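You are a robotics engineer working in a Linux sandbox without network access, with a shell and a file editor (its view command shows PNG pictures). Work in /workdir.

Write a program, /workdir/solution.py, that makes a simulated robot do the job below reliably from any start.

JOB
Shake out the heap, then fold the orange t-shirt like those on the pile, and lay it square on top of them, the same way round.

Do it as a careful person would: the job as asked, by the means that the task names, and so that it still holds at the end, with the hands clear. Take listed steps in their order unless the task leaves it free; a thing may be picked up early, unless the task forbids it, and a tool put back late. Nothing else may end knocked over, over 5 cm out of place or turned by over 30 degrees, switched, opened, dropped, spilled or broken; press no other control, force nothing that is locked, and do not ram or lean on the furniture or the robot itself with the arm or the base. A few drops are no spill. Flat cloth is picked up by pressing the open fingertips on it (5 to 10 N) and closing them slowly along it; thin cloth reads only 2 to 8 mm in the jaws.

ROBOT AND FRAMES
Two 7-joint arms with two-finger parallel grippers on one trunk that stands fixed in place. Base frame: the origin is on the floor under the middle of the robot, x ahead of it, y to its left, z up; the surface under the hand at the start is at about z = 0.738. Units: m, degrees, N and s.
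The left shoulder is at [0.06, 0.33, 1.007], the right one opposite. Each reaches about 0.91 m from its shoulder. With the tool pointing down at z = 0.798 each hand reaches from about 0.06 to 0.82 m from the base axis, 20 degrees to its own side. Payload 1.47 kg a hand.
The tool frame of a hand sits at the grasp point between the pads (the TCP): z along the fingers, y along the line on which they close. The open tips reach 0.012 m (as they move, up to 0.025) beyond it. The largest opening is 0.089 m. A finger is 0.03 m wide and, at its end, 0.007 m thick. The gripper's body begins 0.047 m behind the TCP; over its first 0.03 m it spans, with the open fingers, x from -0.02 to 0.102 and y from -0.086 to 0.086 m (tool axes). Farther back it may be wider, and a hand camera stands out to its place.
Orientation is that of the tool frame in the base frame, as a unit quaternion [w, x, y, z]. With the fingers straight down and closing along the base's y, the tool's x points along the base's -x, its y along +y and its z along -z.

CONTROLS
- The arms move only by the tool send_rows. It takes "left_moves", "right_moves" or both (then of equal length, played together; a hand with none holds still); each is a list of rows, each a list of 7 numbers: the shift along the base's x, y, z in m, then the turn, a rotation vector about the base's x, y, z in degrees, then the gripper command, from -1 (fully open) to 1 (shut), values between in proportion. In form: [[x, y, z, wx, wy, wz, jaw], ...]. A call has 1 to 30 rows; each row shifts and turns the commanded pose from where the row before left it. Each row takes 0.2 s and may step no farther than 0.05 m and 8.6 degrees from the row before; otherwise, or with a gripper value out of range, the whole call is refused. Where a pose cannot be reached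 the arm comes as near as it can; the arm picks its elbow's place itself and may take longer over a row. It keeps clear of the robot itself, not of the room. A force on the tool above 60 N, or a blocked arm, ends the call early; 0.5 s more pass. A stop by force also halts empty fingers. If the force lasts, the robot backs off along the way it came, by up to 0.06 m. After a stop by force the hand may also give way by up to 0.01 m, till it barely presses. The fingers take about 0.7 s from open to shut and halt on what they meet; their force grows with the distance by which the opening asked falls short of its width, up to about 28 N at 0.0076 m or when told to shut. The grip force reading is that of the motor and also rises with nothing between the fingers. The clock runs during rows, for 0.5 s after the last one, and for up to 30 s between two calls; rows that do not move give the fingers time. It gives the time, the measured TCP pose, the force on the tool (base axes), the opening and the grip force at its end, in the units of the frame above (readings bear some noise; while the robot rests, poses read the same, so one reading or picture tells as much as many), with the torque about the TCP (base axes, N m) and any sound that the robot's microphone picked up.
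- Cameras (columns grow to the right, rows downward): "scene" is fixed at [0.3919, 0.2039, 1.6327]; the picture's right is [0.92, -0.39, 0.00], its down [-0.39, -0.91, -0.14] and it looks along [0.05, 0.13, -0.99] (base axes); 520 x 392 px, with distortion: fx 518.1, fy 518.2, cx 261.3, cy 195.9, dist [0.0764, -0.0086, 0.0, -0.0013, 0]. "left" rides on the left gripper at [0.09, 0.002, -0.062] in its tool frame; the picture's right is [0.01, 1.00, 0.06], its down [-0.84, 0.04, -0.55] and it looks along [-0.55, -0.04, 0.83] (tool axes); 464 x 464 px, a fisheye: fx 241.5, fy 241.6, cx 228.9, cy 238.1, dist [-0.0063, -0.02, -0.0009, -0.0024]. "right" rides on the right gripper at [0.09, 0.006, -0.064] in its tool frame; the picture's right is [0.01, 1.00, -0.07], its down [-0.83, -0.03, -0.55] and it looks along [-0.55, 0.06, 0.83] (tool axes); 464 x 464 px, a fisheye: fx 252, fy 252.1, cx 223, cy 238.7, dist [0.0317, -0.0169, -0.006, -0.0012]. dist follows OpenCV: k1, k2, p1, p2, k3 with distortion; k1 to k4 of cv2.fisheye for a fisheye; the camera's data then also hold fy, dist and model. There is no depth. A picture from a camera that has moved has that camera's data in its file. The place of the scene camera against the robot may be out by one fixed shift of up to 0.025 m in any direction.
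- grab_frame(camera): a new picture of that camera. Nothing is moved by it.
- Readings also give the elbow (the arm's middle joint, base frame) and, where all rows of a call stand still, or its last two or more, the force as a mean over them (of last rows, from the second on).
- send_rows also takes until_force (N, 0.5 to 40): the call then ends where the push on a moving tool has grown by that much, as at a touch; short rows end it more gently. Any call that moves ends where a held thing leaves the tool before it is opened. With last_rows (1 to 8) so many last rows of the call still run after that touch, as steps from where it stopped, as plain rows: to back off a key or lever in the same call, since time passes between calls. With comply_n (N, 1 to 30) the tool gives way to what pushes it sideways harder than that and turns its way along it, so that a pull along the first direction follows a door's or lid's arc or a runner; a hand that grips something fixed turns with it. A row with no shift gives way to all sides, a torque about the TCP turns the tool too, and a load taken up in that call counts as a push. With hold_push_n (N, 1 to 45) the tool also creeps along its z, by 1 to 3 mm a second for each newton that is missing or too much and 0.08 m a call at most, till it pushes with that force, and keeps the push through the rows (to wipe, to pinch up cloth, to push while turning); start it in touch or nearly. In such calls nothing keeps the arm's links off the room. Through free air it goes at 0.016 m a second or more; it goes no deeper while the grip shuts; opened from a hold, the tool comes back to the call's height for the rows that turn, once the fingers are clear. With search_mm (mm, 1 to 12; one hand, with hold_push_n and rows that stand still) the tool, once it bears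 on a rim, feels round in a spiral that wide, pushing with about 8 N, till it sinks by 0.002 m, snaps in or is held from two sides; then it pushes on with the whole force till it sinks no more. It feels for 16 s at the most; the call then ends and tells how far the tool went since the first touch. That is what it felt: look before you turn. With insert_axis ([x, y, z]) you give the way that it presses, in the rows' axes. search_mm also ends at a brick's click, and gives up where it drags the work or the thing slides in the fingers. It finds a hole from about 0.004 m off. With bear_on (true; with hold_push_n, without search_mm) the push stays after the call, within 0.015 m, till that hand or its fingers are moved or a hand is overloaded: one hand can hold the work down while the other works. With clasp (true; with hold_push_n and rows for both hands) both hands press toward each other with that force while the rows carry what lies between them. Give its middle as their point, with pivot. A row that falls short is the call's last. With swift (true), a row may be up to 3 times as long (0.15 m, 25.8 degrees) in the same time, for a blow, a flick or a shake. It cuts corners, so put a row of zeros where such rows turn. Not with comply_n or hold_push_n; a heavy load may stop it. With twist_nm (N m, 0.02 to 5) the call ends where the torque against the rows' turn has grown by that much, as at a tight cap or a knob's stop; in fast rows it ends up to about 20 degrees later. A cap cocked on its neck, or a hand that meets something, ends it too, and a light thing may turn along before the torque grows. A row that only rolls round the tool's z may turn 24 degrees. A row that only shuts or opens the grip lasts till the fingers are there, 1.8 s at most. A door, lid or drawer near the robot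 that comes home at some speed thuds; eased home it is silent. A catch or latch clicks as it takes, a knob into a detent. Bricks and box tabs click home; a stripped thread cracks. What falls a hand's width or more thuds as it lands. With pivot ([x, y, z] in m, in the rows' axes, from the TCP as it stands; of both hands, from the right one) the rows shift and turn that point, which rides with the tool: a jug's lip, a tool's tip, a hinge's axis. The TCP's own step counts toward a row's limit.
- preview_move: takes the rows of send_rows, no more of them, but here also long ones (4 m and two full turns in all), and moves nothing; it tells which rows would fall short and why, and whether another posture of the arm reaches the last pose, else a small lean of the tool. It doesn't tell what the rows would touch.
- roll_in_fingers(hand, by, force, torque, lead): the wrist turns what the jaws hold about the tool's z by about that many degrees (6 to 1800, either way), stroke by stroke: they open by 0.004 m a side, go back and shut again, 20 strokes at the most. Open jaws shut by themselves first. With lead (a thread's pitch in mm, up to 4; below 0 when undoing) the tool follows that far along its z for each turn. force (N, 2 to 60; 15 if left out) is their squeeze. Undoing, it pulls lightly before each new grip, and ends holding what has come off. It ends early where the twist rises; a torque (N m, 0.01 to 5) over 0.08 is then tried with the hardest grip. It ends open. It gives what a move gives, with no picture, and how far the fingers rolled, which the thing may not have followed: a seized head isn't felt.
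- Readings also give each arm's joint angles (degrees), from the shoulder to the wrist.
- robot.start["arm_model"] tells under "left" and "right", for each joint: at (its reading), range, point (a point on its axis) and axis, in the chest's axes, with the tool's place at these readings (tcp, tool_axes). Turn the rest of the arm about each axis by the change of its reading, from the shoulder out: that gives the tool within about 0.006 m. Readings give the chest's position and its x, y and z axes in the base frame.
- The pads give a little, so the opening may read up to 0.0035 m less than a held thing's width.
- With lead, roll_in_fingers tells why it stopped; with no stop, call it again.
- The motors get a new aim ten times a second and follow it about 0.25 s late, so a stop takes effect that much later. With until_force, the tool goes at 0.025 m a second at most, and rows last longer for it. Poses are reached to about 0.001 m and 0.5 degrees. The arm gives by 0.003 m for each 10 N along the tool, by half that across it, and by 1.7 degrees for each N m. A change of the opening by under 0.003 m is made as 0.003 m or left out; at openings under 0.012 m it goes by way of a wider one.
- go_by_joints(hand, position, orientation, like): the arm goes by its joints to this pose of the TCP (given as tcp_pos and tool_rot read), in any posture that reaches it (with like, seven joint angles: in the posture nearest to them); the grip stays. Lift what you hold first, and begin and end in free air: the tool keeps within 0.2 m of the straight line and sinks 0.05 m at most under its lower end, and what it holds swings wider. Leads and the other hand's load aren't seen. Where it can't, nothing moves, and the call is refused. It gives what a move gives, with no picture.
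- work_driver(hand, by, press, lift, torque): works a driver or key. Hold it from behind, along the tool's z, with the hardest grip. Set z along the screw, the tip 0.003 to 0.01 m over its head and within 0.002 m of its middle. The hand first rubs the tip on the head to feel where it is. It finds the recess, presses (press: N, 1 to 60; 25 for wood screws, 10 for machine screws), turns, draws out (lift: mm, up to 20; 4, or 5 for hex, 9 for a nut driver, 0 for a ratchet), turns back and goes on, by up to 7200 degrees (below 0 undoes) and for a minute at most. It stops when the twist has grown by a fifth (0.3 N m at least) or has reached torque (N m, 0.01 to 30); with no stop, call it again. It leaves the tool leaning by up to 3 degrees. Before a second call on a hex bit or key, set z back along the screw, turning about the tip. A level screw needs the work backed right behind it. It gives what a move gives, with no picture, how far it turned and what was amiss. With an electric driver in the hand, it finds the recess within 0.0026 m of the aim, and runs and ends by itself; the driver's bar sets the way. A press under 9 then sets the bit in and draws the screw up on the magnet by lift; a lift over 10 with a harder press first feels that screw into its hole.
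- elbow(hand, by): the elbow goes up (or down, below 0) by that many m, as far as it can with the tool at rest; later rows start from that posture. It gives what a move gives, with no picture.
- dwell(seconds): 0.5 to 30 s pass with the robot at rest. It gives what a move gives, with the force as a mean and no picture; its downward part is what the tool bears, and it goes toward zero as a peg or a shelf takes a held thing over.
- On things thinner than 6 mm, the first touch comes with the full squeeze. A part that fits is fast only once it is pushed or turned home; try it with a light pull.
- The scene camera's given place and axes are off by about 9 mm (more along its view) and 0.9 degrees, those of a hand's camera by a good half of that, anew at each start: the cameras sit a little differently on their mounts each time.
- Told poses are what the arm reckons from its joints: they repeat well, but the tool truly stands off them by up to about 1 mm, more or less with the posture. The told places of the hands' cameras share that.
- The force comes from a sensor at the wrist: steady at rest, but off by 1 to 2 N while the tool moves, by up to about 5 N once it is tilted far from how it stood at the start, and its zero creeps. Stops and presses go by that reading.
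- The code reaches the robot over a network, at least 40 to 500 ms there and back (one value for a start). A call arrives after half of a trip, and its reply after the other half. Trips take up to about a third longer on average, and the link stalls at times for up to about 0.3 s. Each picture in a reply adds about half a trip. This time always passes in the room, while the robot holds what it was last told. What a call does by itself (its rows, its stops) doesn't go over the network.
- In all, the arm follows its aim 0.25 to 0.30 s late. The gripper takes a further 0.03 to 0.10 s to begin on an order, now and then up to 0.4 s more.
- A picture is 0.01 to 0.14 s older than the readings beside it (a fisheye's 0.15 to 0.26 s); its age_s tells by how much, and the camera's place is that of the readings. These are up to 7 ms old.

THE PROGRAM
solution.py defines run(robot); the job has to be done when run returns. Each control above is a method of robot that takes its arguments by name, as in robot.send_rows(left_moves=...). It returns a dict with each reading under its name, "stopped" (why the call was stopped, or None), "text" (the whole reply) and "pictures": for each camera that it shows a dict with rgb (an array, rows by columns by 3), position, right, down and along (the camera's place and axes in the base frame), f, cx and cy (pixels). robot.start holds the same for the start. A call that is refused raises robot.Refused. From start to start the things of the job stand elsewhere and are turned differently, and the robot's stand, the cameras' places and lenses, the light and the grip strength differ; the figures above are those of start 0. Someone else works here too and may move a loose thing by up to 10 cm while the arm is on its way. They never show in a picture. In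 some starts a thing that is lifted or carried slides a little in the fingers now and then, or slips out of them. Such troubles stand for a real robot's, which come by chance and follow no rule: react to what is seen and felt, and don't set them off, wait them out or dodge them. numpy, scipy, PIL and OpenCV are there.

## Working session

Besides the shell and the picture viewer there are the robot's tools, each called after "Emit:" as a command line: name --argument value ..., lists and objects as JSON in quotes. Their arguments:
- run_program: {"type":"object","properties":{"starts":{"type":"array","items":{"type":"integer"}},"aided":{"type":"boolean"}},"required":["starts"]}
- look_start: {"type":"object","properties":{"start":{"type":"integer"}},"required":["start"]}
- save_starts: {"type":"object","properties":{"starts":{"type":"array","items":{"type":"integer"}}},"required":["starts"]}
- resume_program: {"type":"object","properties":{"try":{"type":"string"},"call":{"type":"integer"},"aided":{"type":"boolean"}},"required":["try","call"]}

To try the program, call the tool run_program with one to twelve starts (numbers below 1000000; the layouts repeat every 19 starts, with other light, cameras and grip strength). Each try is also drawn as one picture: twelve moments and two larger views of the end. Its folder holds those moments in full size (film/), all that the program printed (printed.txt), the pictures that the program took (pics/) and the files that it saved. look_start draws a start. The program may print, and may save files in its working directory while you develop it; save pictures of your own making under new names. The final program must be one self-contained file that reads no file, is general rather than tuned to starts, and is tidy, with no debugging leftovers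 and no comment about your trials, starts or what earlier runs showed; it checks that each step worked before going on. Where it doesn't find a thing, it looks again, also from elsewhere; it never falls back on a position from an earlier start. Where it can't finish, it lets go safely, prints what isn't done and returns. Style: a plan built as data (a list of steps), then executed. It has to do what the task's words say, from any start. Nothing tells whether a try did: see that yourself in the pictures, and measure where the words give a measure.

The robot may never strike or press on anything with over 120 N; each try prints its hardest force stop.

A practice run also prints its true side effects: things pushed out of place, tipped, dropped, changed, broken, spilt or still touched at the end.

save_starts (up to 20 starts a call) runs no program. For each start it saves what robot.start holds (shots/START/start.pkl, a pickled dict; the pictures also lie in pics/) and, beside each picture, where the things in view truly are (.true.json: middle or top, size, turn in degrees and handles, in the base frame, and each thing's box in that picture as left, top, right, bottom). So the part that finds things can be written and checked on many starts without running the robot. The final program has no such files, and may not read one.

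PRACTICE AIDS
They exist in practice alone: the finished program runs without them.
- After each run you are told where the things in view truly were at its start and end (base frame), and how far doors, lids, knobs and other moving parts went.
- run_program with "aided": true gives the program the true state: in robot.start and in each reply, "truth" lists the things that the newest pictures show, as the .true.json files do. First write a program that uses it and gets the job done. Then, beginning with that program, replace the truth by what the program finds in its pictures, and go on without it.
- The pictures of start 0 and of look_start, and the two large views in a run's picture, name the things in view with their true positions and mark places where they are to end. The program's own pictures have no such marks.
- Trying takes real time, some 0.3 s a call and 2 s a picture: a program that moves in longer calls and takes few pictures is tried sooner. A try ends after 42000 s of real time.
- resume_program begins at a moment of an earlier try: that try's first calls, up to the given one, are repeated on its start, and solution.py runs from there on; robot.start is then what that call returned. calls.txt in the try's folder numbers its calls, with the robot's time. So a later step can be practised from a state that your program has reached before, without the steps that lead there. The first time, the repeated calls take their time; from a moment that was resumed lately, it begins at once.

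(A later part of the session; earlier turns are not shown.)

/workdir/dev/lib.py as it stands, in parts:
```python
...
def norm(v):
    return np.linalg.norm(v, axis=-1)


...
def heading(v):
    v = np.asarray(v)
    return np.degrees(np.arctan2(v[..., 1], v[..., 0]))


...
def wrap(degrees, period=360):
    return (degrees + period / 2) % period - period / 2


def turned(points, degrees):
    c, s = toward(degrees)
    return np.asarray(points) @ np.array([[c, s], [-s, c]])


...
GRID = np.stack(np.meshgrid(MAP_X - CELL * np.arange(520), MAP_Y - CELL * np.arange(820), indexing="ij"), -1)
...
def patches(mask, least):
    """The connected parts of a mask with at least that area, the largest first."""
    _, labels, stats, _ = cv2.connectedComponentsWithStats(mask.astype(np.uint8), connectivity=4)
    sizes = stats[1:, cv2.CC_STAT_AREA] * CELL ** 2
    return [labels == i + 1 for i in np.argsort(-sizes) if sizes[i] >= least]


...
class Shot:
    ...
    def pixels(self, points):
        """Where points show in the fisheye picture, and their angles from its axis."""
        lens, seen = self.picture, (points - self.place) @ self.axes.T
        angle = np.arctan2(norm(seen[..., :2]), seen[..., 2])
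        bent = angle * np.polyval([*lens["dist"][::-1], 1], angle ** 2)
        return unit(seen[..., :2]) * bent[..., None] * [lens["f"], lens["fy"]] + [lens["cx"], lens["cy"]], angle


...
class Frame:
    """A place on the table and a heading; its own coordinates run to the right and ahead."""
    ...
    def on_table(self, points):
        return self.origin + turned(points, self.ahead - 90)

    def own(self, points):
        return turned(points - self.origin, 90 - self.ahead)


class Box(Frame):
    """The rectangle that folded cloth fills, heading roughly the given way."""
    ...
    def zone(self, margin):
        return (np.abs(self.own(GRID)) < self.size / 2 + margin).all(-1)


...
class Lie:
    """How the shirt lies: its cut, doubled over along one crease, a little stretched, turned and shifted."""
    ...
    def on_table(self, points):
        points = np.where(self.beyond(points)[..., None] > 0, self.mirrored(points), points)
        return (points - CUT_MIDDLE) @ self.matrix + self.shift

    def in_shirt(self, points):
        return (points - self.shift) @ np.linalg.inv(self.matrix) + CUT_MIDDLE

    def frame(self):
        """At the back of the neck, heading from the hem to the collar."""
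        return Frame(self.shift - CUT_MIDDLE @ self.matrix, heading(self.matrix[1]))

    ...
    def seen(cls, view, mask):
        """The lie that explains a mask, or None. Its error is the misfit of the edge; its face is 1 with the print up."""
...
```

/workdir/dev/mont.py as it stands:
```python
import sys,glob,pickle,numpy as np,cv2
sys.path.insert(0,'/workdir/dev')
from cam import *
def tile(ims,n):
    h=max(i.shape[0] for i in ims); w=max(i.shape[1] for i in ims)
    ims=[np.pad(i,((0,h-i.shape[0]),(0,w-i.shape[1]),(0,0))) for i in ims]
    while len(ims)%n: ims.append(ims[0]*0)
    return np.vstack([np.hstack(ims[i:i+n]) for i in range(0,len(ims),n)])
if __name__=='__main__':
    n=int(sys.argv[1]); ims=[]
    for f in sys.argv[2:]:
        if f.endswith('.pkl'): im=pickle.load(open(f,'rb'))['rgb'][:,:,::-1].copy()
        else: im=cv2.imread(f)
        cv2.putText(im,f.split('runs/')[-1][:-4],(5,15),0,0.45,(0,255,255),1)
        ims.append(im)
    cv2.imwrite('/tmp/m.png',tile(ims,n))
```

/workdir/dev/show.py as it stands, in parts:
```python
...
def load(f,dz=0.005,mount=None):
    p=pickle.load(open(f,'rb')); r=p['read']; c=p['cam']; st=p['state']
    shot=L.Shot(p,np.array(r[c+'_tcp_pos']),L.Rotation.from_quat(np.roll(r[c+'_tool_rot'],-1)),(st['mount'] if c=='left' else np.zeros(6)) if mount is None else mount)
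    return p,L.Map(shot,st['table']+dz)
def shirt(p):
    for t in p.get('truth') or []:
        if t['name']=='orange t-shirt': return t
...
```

```bash
cd /workdir && python /tmp/t_gap2.py 012 | cut -c1-200 | head -16; grep -h "meet the" runs/012_start*/log.txt | sed 's/.*EXTRA//' | cut -c1-330 | head -3; cat dev/mock2.py dev/m_mock.py
```

```text
0.133 012_start57 [122] B d/shake_open/pinch meet 1.6 5.1 l [0.449 0.806 0.895] r [0.298 0.397 0.9  ] side tip 0.142 wrist 0.176 lean 22
0.135 012_start59 [172] B d/shake_open/pinch  1.6 5.1 l [0.463 0.787 0.91 ] r [0.288 0.377 0.911] side tip 0.139 wrist 0.173 lean 19
0.147 012_start50 [189] Ck e/take_along/carry  5.9 5.9 l [0.585 0.081 0.813] r [ 0.611 -0.019  0.811] side tip 0.079 wrist 0.138 lean 16
0.154 012_start51 [175] Ck e/take_along/carry  5.9 5.9 l [0.483 0.039 0.809] r [ 0.473 -0.072  0.814] side tip 0.097 wrist 0.161 lean 16
0.159 012_start48 [188] Ck e/take_along/carry  5.9 5.9 l [0.415 0.143 0.813] r [0.456 0.033 0.813] side tip 0.078 wrist 0.126 lean 16
0.159 012_start52 [194] Ck e/take_along/carry  5.9 5.9 l [0.455 0.145 0.818] r [0.492 0.036 0.819] side tip 0.083 wrist 0.135 lean 16
0.16 012_start50 [187] Ck e/take_along/carry  5.9 5.9 l [0.414 0.044 0.998] r [ 0.439 -0.067  0.986] side tip 0.071 wrist 0.121 lean 17
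0.16 012_start56 [152] Ck e/take_along/carry  5.9 5.9 l [0.536 0.021 0.824] r [ 0.518 -0.095  0.829] side tip 0.107 wrist 0.174 lean 16
0.16 012_start57 [123] B d/shake_open/pinch  1.4 4.9 l [0.454 0.807 0.777] r [0.295 0.405 0.771] side tip 0.133 wrist 0.168 lean 21
0.16 012_start59 [173] B d/shake_open/pinch  1.4 4.9 l [0.448 0.793 0.778] r [0.286 0.376 0.784] side tip 0.144 wrist 0.176 lean 19
0.161 012_start51 [166] Ck lay_on_pile/pinch  5.9 5.9 l [0.279 0.428 0.788] r [0.289 0.335 0.794] side tip 0.089 wrist 0.209 lean 33
0.161 012_start52 [188] Ck lay_on_pile/pinch  5.9 5.9 l [0.342 0.477 0.767] r [0.331 0.385 0.778] side tip 0.077 wrist 0.177 lean 33
0.161 012_start54 [175] Ck e/take_along/carry  5.9 5.9 l [0.388 0.051 1.   ] r [ 0.432 -0.058  1.003] side tip 0.055 wrist 0.101 lean 16
0.161 012_start56 [146] Ck lay_on_pile/pinch  5.9 5.9 l [0.352 0.504 0.772] r [0.346 0.41  0.782] side tip 0.077 wrist 0.172 lean 34
0.161 012_start56 [147] Ck lay_on_pile/pinch  5.9 5.9 l [0.352 0.504 0.772] r [0.346 0.41  0.782] side tip 0.077 wrist 0.172 lean 34
0.161 012_start56 [150] Ck e/take_along/carry  5.9 5.9 l [0.359 0.066 1.017] r [ 0.334 -0.048  1.013] side tip 0.102 wrist 0.167 lean 16
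['right hand out of reach, approached as far as the arm can: row 6 (row 6: the arm would meet the other arm; short by 0.012 m and 1.0 degrees)']
"""mock with a toy cloth and drawn pictures: mock2.py starts..."""
import sys,os,shutil,numpy as np,cv2,importlib.util
sys.path.insert(0,'/workdir/dev')
from mock import *
import cam, lib as L
class Cloth:
    def __init__(s,c,z0,rng):
        h=0.019; I,J=np.meshgrid(np.arange(-13,14),np.arange(0,23),indexing='ij'); uv=np.stack([I*h,-0.402+J*h],-1)
        ok=L.cut_distance(uv)<0.005; idx=-np.ones(ok.shape,int); idx[ok]=np.arange(ok.sum()); s.uv=uv[ok]; s.groups=[]; s.z0=z0
        pad=np.pad(idx,3,constant_values=-1); sh=lambda a,b: pad[3+a:3+a+27,3+b:3+b+23]
        for a,b,k in((1,0,1),(0,1,1),(1,1,1),(1,-1,1),(2,0,.3),(0,2,.3)):
            for par in(0,1):
                m=ok&(sh(a,b)>=0)&(((I//a) if a else (J//b))%2==par); i,j=idx[m],sh(a,b)[m]; s.groups.append((i,j,h*np.hypot(a,b),k))
        t=np.concatenate([np.stack([idx,sh(1,0),sh(1,1)],-1).reshape(-1,3),np.stack([idx,sh(1,1),sh(0,1)],-1).reshape(-1,3)]); s.tri=t[(t>=0).all(1)]
        m=s.uv[s.tri].mean(1); s.white=isprint(m)
        q=s.uv-L.CUT_MIDDLE
        for k in range(7):
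            n=L.toward(k*130+rng.uniform(0,50)); d=np.maximum(q@n-0.075,0); q=q-2*d[:,None]*n
        s.p=np.c_[L.turned(q,rng.uniform(0,360))+c,z0+rng.uniform(0,0.002,len(q))]; s.v=s.p*0; s.held={}; s.order=np.zeros(len(q)); s.t=0
    def step(s,a,b,T=0.2):
        if not s.held and np.abs(s.v).max()<0.01 and s.p[:,2].max()<s.z0+0.03: return
        n=int(T/0.002)
        for k in range(n):
            s.v[:,2]-=9.81*0.002; s.v*=0.994; q=s.p+0.002*s.v
            for i,j,l,st in s.groups:
                d=q[j]-q[i]; c=d*(0.5*st*(1-l/(np.sqrt((d*d).sum(1))+1e-9)))[:,None]; q[i]+=c; q[j]-=c
            for h,(i,off) in s.held.items(): q[i]=a[h]+(b[h]-a[h])*(k+1)/n+off
            pen=np.maximum(s.z0-q[:,2],0); q[:,2]+=pen; dx=q[:,:2]-s.p[:,:2]; q[:,:2]-=dx*np.minimum(1,0.9*pen/(np.sqrt((dx*dx).sum(1))+1e-12))[:,None]
            s.v=(q-s.p)/0.002; s.p=q
        s.t+=T; s.order[s.p[:,2]>s.z0+0.01]=s.t
def isprint(m): return (np.hypot(m[...,0]/0.06,(m[...,1]+0.118)/0.03)<1)|((abs(m[...,0])<0.065)&(abs(m[...,1]+0.172)<0.011))
class Mock2(Mock):
    def __init__(s,n):
        super().__init__(n%19); s.rng=np.random.default_rng(n); s.cloth=Cloth(np.array(s.truth[0]['centre'][:2]),s.z0,s.rng)
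        T=[t for f in glob.glob(f'/workdir/shots/{n%19}/pics/*.true.json') for t in json.load(open(f))['things'] if t['name'].startswith('folded')]
        t=max(T,key=lambda t:t['top_z']); c=np.array(t['corners'])[:,:2]; o=np.argsort(c@L.toward(12))
        s.pile=L.Frame(t['centre'][:2],L.heading(c[o[2:]].mean(0)-c[o[:2]].mean(0))); s.edge=s.rng.uniform(0.18,0.3); s.mount=s.rng.normal(0,1,6)*([0.003]*3+[0.005]*3)
        s.tip={h:s.tipof(h) for h in s.arm}; s.film=[]
    def tipof(s,h):
        p,R=s.arm[h].fk(s.arm[h].q)[:2]; return p+R[:,2]*0.02
    def line(s,h):
        p,R,pts,_=s.arm[h].fk(s.arm[h].q); P=np.array([[*L.SHOULDER[h][:2],0.74],L.SHOULDER[h],pts[3],pts[4],pts[5],p-R[:,2]*0.247,p-R[:,2]*0.09]); return np.concatenate([np.linspace(a,b,8) for a,b in zip(P,P[1:])])
    def send_rows(s,left_moves=None,right_moves=None,until_force=None,**kw):
        mv={h:m for h,m in(('left',left_moves),('right',right_moves)) if m is not None}; n={len(m) for m in mv.values()}; assert len(n)==1; n=n.pop(); assert 1<=n<=30; near=9; stop=None; k=s.n
        for i in range(n):
            r=super().send_rows(**{h+'_moves':[m[i]] for h,m in mv.items()},until_force=until_force or kw.get('hold_push_n'),**kw); s.t-=0.8; s.n=k
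            new={h:s.tipof(h) for h in s.arm}; C=s.cloth
            for h in mv:
                if s.w[h]>0.01: C.held.pop(h,None)
                elif h not in C.held and s.w[h]<0.002 and 'hold_push_n' in kw:
                    j=np.where(L.norm(C.p[:,:2]-new[h][:2])<0.018)[0]
                    if len(j): C.held[h]=(j[[np.argmin(L.norm(C.p[j]-new[h]))]] if len(j)<5 else j,0)
            C.step(s.tip,new); s.tip=new
            near=min(near,L.norm(s.line('left')[:,None]-s.line('right')).min())
            if until_force:
                stop=r['stopped']
                if len(C.held)==2 and L.norm(new['left']-new['right'])>0.04+L.norm(C.uv[C.held['left'][0]][:,None]-C.uv[C.held['right'][0]]).min(): stop='force'
                if stop: break
        C.step(new,new,0.5); s.t+=0.8
        if near<0.115: print('MOCK: arms near',s.n+1,round(near,3))
        return s.reply(stop)
    def reply(s,stopped=None):
        r=super().reply(stopped)
        for h in s.arm:
            if s.w[h]<0.002 and h not in s.cloth.held: r[h+'_grip_width']=0.0
        return r
    def grab_frame(s,camera):
        s.n+=1; p0=s.start['pictures'][camera]; pic=dict(p0)
        if camera!='scene':
            R0=Rot.from_quat(np.roll(s.start[camera+'_tool_rot'],-1)).as_matrix(); p,R=s.arm[camera].fk(s.arm[camera].q)[:2]; M=R@R0.T
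            pic.update(position=p+M@(p0['position']-s.start[camera+'_tcp_pos']),**{k:M@p0[k] for k in('right','down','along')})
        A=np.array([pic[k] for k in('right','down','along')]); B=Rot.from_rotvec(s.mount[3:]).as_matrix()@A
        true=dict(pic,position=pic['position']+s.mount[:3]@A,right=B[0],down=B[1],along=B[2]); H,W=p0['rgb'].shape[:2]
        d=cam.rays(true,np.stack(np.meshgrid(np.arange(W),np.arange(H)),-1)).reshape(H,W,3)
        hit=lambda z: true['position'][:2]+d[...,:2]*((z-true['position'][2])/np.minimum(d[...,2:],-1e-3))
        im=np.zeros((H,W,3),np.uint8)+np.uint8([150,140,115]); q=hit(s.z0); im[(q[...,0]>s.edge)&(q[...,0]<1.02)&(abs(q[...,1]-0.5)<0.72)]=(95,130,90)
        q=s.pile.own(hit(s.z0+0.038)); m=(abs(q)<[0.087,0.1]).all(-1); im[m]=(215,105,50); im[m&isprint(q-[0,0.097])]=(235,225,200)
        C=s.cloth; u,v,ok=cam.project(true,C.p); px=np.round(np.c_[u,v]*16).astype(np.int32); T=C.p[C.tri]; up=np.cross(T[:,1]-T[:,0],T[:,2]-T[:,0])[:,2]>0
        for k in np.argsort(C.order[C.tri].mean(1)):
            if ok[C.tri[k]].all(): cv2.fillConvexPoly(im,px[C.tri[k]],(235,225,200) if up[k] and C.white[k] else (215,105,50) if up[k] else (195,92,45),shift=4)
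        pic['rgb']=cv2.GaussianBlur(im,(0,0),0.7); s.film.append(cv2.resize(im[:320,:,::-1],None,fx=0.5,fy=0.5))
        return dict(stopped=None,text='taken',pictures={camera:pic})
if __name__=='__main__':
    from mont import tile
    for n in sys.argv[1:]:
        d=f'/tmp/runs/x_start{n}'; os.chdir('/tmp'); shutil.rmtree(d,ignore_errors=True); os.makedirs(d); os.chdir(d)
        spec=importlib.util.spec_from_file_location('sol','/workdir/solution.py'); m=importlib.util.module_from_spec(spec); spec.loader.exec_module(m)
        r=Mock2(int(n)); m.run(r); print(n,'ok',round(r.t),'mount',r.mount.round(4),'pile',r.pile.origin,round(r.pile.ahead,1),r.z0)
        cv2.imwrite('/tmp/m.png',tile(r.film[9:] or r.film,8))
def extras(j):
    def see():
        j.view_stack(); j.shoot(at(j.pile.origin - 0.28 * toward(-100), j.pile_top + 0.06), -100, 60 * toward(-100)); j.arms.go({'left':[way(by=(0,0,0.15))]})
    def pat():
        note('EXTRA pat')
        for y in (0.0,-0.065):
            p=j.pile.on_table((0,y))
            j.arms.go({'left':[way(at(p,j.pile_top+0.16),yaw=j.pile.ahead,tilt=(0,0),gap=0.06)]},swift=True)
            j.arms.go({'left':[way(at(p,j.pile_top+0.05))]})
            j.arms.go({'left':[way(by=(0,0,-0.055),rows=6)]},until_force=12)
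            j.arms.go({'left':[way(rows=2),way(by=(0,0,0.1))]})
        see()
    def smooth():
        note('EXTRA smooth')
        for side in (1,-1): j.stroke(*j.pile.on_table([(0.052*side,0.068),(0.06*side,0.082)]),j.pile_top+0.016)
        see()
    for f in (pat,smooth)[::1 if number()%2 else -1]: f()
    note('EXTRA off'); j.park(); j.clear_pile(); j.look(); j.measure_pile()
whole_job=run
def run(robot):
    C=robot.cloth; z0=robot.z0
    robot=Logged(robot); robot.limits=(1e9,1e9); N=number()
    if N>=100: return whole_job(robot)
    j=robot.job=Job(robot)
    j.find_table(); j.find_pile(); b=j.berth(SPREAD); j.shirt=F=Frame(b.on_table((-SEAM[0],SEAM[1])),b.ahead+180)
    def put(stage):
        q=C.uv.copy()
        if stage>0: q[:,0]=np.where(abs(q[:,0])>0.088,np.sign(q[:,0])*0.176-q[:,0],q[:,0])
        if stage>1: q[:,1]=np.where(q[:,1]<-0.205,-0.41-q[:,1],q[:,1])
        C.p=np.c_[F.on_table(q),np.full(len(q),z0)]; C.v*=0
    for step in PLAN[4:]:
        if step.action not in(Job.square_up,Job.check_stack): put({Job.fold_hem:1,Job.lay_on_pile:2}.get(step.action,0))
        print(step.name,carry_out(j,step._replace(tries=1)))
    extras(j)
```

```bash
cd /workdir && cat > dev/t_fin.py <<'E'
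"""t_fin.py RUN: truth of the stack at each look from above"""
import sys,glob,re,pickle,numpy as np
sys.path.insert(0,'/workdir/dev')
from show import *
np.set_printoptions(precision=0,suppress=True,linewidth=220)
for d in sorted(glob.glob(f'runs/{sys.argv[1]}_start*'),key=lambda d:int(d.split('start')[1])):
    log=open(d+'/log.txt').read()
    for c,who,chk in re.findall(r'\[(\d+)\] (\S*view_stack)\S* real \d+\n(?:.*TRUTH.*\n)?CHECK final (.*)',log):
        p=pickle.load(open(glob.glob(f'{d}/p{int(c):03d}_*')[0],'rb')); t=shirt(p); P=L.Frame(*p['state']['pile'][:2])
        v=[float(x) for x in re.findall(r'-?\d+\.\d*',chk)]; seen='seen %s print %d %s'%(np.round(np.array(v[:4])*1000).astype(int),v[4],np.round(np.array(v[5:])*1000).astype(int))
        if not t: print(d[9:],c,who.split('/')[0],seen); continue
        q=max((q for q in p['truth'] if q['name'].startswith('folded')),key=lambda q:q['top_z'],default=None)
        def box(t):
            c=P.own(np.array(t['corners'])[:,:2]); e=c[1]-c[0]; a=L.wrap(L.heading(e),90); s=np.ptp(L.turned(c,-a),axis=0); return c.mean(0),a,s
        m,a,s=box(t); pm,pa,ps=box(q) if q else (m*0,0,s*0); I=lambda x:np.round(x*1000).astype(int)
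        print(d[14:],c,'%-11s'%who.split('/')[0],'off',I(m-pm),'%.1f'%(a-pa),'size',I(s),'h',I(t['top_z']-p['state']['table']),'neck',I(P.own(np.array(t['neck'][:2]))-pm),'| pile',I(pm),'%.1f'%pa,I(ps),q and I(q['top_z']-p['state']['table']),'|',seen)
E
python dev/t_fin.py 012; python - <<'E'
import pickle,glob
p=pickle.load(open(sorted(glob.glob('/workdir/runs/012_start55/p*_extras_l.pkl'))[2],'rb'))
for t in p['truth']:
    if 'shirt' in t['name']: print(t)
E
```

```text
48 193 square_up   off [-5 18] -6.7 size [178 190] h 76 neck [-2 93] | pile [ 5 -7] 1.5 [185 203] 39 | seen [10 10  5 -7] print 69 [  2 -40]
48 197 square_up   off [-7 16] -6.7 size [184 190] h 76 neck [-2 92] | pile [ 5 -7] 1.5 [185 203] 39 | seen [ 8  9  5 -6] print 69 [  2 -40]
48 199 check_stack off [-7 16] -6.7 size [184 190] h 76 neck [-2 92] | pile [ 5 -7] 1.5 [185 203] 39 | seen [ 8 10  5 -7] print 69 [  2 -40]
48 214 extras      off [ 1 18] -8.0 size [179 170] h 74 neck [ -1 109] | pile [ 4 -6] 1.4 [187 203] 39 | seen [ 9 13  4 -7] print 78 [  0 -35]
48 227 extras      off [ 1 17] -7.2 size [179 169] h 63 neck [ -2 108] | pile [ 5 -6] 2.1 [185 204] 37 | seen [ 9 13  3 -9] print 60 [  2 -30]
50 194 square_up   off [-4 14] -1.0 size [169 200] h 79 neck [-10 112] | pile [ 4 -8] 1.0 [186 203] 39 | seen [ 4 13  9 -5] print 69 [  3 -31]
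50 198 square_up   off [-4 14] -1.3 size [169 201] h 79 neck [-10 112] | pile [ 4 -8] 1.0 [186 203] 39 | seen [ 4 13  8 -5] print 70 [  3 -31]
50 200 check_stack off [-4 14] -1.3 size [169 201] h 79 neck [-10 112] | pile [ 4 -8] 1.0 [186 203] 39 | seen [ 4 13  8 -5] print 69 [  3 -31]
50 215 extras      off [-5 23] -3.9 size [168 206] h 80 neck [ -9 123] | pile [ 4 -7] 1.4 [186 204] 38 | seen [ 3 20 10 -5] print 70 [  0 -18]
50 228 extras      off [-4 22] -3.3 size [167 205] h 72 neck [ -9 122] | pile [ 4 -7] 1.1 [184 203] 37 | seen [ 2 18  7 -7] print 57 [  1 -17]
51 180 square_up   off [-1 19] 8.6 size [172 200] h 81 neck [ -6 103] | pile [ 2 -9] -5.8 [186 218] 39 | seen [19  2 15 -5] print 84 [ -7 -41]
51 184 square_up   off [ 0 19] 8.4 size [172 200] h 81 neck [ -6 103] | pile [ 1 -9] -5.5 [185 217] 39 | seen [15  1 16 -6] print 84 [ -8 -41]
51 188 square_up   off [ 0 19] 8.4 size [171 200] h 80 neck [ -6 103] | pile [ 1 -9] -5.5 [185 217] 39 | seen [16  1 14 -6] print 83 [ -7 -41]
51 192 check_stack off [ 0 19] 8.4 size [171 200] h 80 neck [ -6 103] | pile [ 1 -9] -5.5 [185 217] 39 | seen [16  1 14 -6] print 83 [ -7 -41]
52 199 square_up   off [14  9] 6.8 size [179 189] h 80 neck [ -4 103] | pile [ 4 -7] 0.7 [186 202] 40 | seen [31 10  5  1] print 69 [ 28 -30]
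52 203 square_up   off [14 10] 8.1 size [173 184] h 80 neck [ -4 104] | pile [ 4 -8] 0.6 [186 203] 40 | seen [25  9  6  1] print 67 [ 25 -30]
52 207 square_up   off [14 10] 8.1 size [173 184] h 80 neck [ -4 104] | pile [ 4 -8] 0.6 [186 203] 40 | seen [25 10  6  1] print 67 [ 25 -30]
52 211 check_stack off [14 10] 8.1 size [173 184] h 80 neck [ -4 104] | pile [ 4 -8] 0.6 [186 203] 40 | seen [25  9  5  1] print 66 [ 25 -30]
54 182 square_up   off [9 5] -7.4 size [179 159] h 90 neck [ 19 100] | pile [ 3 -8] 0.1 [186 201] 39 | seen [15  0  6 -6] print 75 [  4 -30]
54 186 square_up   off [8 5] -7.4 size [179 161] h 90 neck [ 19 100] | pile [ 3 -8] 0.1 [186 201] 39 | seen [14  0  6 -6] print 75 [  3 -31]
54 190 square_up   off [8 5] -7.4 size [179 162] h 90 neck [ 19 100] | pile [ 3 -8] 0.1 [186 201] 39 | seen [12  0  6 -6] print 76 [  3 -31]
54 194 check_stack off [8 6] -7.4 size [179 163] h 90 neck [ 19 100] | pile [ 3 -8] 0.1 [186 201] 39 | seen [12  0  6 -6] print 76 [  3 -31]
54 209 extras      off [11 10] -6.6 size [176 170] h 88 neck [ 15 107] | pile [ 4 -8] 0.5 [186 201] 38 | seen [12  5  6 -6] print 76 [  6 -26]
54 222 extras      off [10 12] -6.8 size [176 175] h 69 neck [ 13 107] | pile [ 4 -8] 0.6 [186 203] 38 | seen [12  4  5 -7] print 58 [  7 -19]
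55 173 square_up   off [3 1] -1.0 size [180 176] h 82 neck [ 7 92] | pile [ 5 -9] 1.8 [185 202] 40 | seen [11  1 -1  5] print 75 [  3 -52]
55 177 square_up   off [3 1] -0.7 size [179 175] h 81 neck [ 8 91] | pile [ 5 -9] 1.8 [185 202] 40 | seen [ 9  1 -1  5] print 76 [  3 -52]
55 181 square_up   off [3 1] -1.0 size [180 176] h 81 neck [ 8 91] | pile [ 5 -9] 1.8 [185 202] 40 | seen [ 9  1 -1  5] print 75 [  3 -53]
55 185 check_stack off [3 1] -0.7 size [180 175] h 81 neck [ 8 91] | pile [ 5 -9] 1.8 [185 202] 40 | seen [ 9  1 -1  5] print 75 [  3 -53]
55 198 extras      off [3 0] -0.5 size [179 176] h 75 neck [ 8 89] | pile [ 5 -8] 2.6 [186 204] 40 | seen [ 5  1 -3  3] print 62 [  3 -49]
55 213 extras      off [-1  9] -1.2 size [180 203] h 75 neck [  8 104] | pile [ 5 -8] 2.6 [187 204] 39 | seen [ 7  1 -4 -1] print 63 [  5 -42]
56 157 square_up   off [ 2 19] 7.8 size [167 198] h 83 neck [-10 120] | pile [ 4 -8] -6.0 [184 218] 40 | seen [ 7 22 14 -5] print 78 [  4 -24]
56 161 square_up   off [ 2 19] 7.9 size [167 198] h 83 neck [ -9 119] | pile [ 4 -8] -6.0 [184 218] 40 | seen [ 8 21  8 -5] print 78 [  4 -24]
56 165 square_up   off [ 2 19] 7.9 size [167 198] h 83 neck [ -9 119] | pile [ 4 -8] -6.0 [184 218] 40 | seen [ 8 22  6 -5] print 78 [  4 -24]
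56 167 check_stack off [ 2 19] 7.9 size [167 198] h 83 neck [ -9 119] | pile [ 4 -8] -6.0 [184 218] 40 | seen [ 8 22  6 -5] print 78 [  4 -24]
57 296 square_up   off [ 0 12] -0.1 size [170 179] h 78 neck [ -7 106] | pile [ 4 -8] 1.0 [185 203] 39 | seen [ 4  6 10 -5] print 69 [ -2 -31]
57 300 square_up   off [ 0 12] -0.1 size [170 179] h 78 neck [ -7 106] | pile [ 4 -8] 1.0 [185 203] 39 | seen [ 4  6  8 -5] print 70 [ -2 -31]
57 302 check_stack off [ 0 12] -0.1 size [170 179] h 78 neck [ -7 106] | pile [ 4 -8] 1.0 [185 203] 39 | seen [ 4  6  8 -5] print 70 [ -2 -31]
57 315 extras      off [-2 13] -3.1 size [176 179] h 74 neck [ -8 106] | pile [ 5 -7] 1.2 [186 203] 39 | seen [ 4  6  7 -7] print 59 [ -1 -28]
57 330 extras      off [-1 20] -3.2 size [175 185] h 62 neck [-11 116] | pile [ 4 -7] 1.3 [186 205] 37 | seen [ 4 12  8 -8] print 65 [ -1 -20]
59 311 square_up   off [9 5] 0.0 size [165 192] h 78 neck [ 10 111] | pile [ 4 -7] 1.5 [186 203] 40 | seen [13  6  2 -1] print 67 [ 14 -29]
59 315 square_up   off [9 5] 0.4 size [165 192] h 78 neck [ 11 110] | pile [ 4 -7] 1.1 [186 203] 40 | seen [13  5  2  0] print 67 [ 13 -29]
59 319 square_up   off [9 6] 0.4 size [166 193] h 78 neck [ 10 111] | pile [ 4 -7] 1.1 [186 203] 40 | seen [14  5  2  0] print 66 [ 13 -30]
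59 323 check_stack off [8 6] 0.4 size [163 193] h 78 neck [ 10 111] | pile [ 4 -7] 1.1 [186 203] 40 | seen [10  5  2  0] print 66 [ 13 -30]
59 336 extras      off [9 4] 0.9 size [167 192] h 71 neck [ 10 110] | pile [ 4 -7] 1.1 [185 203] 40 | seen [11  5  3 -4] print 53 [ 12 -27]
59 351 extras      off [7 8] -2.9 size [175 196] h 63 neck [ 11 115] | pile [ 4 -7] 1.3 [187 204] 39 | seen [16  8  2 -6] print 56 [ 14 -22]
{'name': 'orange t-shirt', 'centre': [0.486, 0.119, 0.78], 'corners': [[0.402, 0.206, 0.779], [0.406, 0.026, 0.78], [0.608, 0.061, 0.783], [0.58, 0.199, 0.775]], 'top_z': 0.813, 'own_corners': [[0.591, 0.124, 0.783], [0.583, 0.105, 0.785], [0.497, 0.151, 0.776], [0.481, 0.08, 0.779]], 'lies_open': 0.25, 'neck': [0.593, 0.114, 0.786]}
{'name': 'folded orange t-shirt', 'centre': [0.503, 0.124, 0.76], 'corners': [[0.385, 0.189, 0.761], [0.391, 0.048, 0.751], [0.594, 0.033, 0.752], [0.588, 0.22, 0.758]], 'top_z': 0.777}
{'name': 'folded orange t-shirt', 'centre': [0.507, 0.131, 0.745], 'corners': [[0.395, 0.201, 0.746], [0.393, 0.062, 0.748], [0.593, 0.036, 0.751], [0.596, 0.221, 0.738]], 'top_z': 0.757}
```

```bash
cd /workdir && cat > dev/t_tuck.py <<'E'
"""t_tuck.py RUNS: sleeves and hem corners after the shoulders' shake, truth against what is seen"""
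import sys,glob,re,numpy as np,cv2
sys.path.insert(0,'/workdir/dev')
from show import *
S=[];H=[]
for f in sorted(sum([glob.glob(f'runs/{r}_start*/p*_spread_l.pkl') for r in sys.argv[1:]],[])):
    t=shirt(pickle.load(open(f,'rb')))
    if not t or t['lies_open']<0.85: continue
    p,v=load(f); B=L.Box.__new__(L.Box); B.origin,B.ahead,B.size=p['state']['pile']; m=L.patches(v.cloth&~B.zone(0.012),0.012)[0]; lie=L.Lie.seen(v,m)
    if not lie or lie.face>0: continue
    F=lie.frame(); own=np.array(t['own_corners'])[:,:2]; neck=np.array(t['neck'][:2]); q=F.own(own)
    for side in (1,-1):
        pts=F.own(L.GRID[m])*[side,1]; pts2=lie.in_shirt(L.GRID[m])*[side,1]
        for out,k0,goal,box in((S,2,L.SLEEVE_TIP,(0.1,0.27,0,-0.22)),(H,0,np.array([0.152,-0.402]),(0.02,0.19,-0.3,-0.43))):
            k=k0+np.argmax(q[k0:k0+2,0]*side); d=L.norm(own[k]-neck)
            X,Y=np.meshgrid(np.arange(box[0],box[1]-1e-6,0.0014),np.arange(box[2],box[3],-0.0014)); P=F.on_table(np.dstack([X*side,Y]))
            im=cv2.remap(p['rgb'][...,::-1].copy(),v.shot.pixels(np.dstack([P,np.full(X.shape,v.z)]))[0].astype(np.float32),None,cv2.INTER_CUBIC)
            for c,col in((q[k]*[side,1],(255,255,0)),(goal,(255,255,255))): cv2.circle(im,(int((c[0]-box[0])/0.0014),int((box[2]-c[1])/0.0014)),2,col,-1)
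            cv2.putText(im,'%s %d %d %d'%('LR'[side<0],d*1000,1000*L.norm(pts-goal).min(),1000*L.norm(pts2-goal).min()),(2,11),0,0.4,(0,255,255),1); out.append((d,im))
A=[tile([im for d,im in sorted(o,key=lambda a:a[0])][:n],16) for o,n in((S,96),(H,48))]
cv2.imwrite('/tmp/m.png',np.vstack(A))
E
python dev/t_tuck.py 010 011 012
```

```text
(no output)
```

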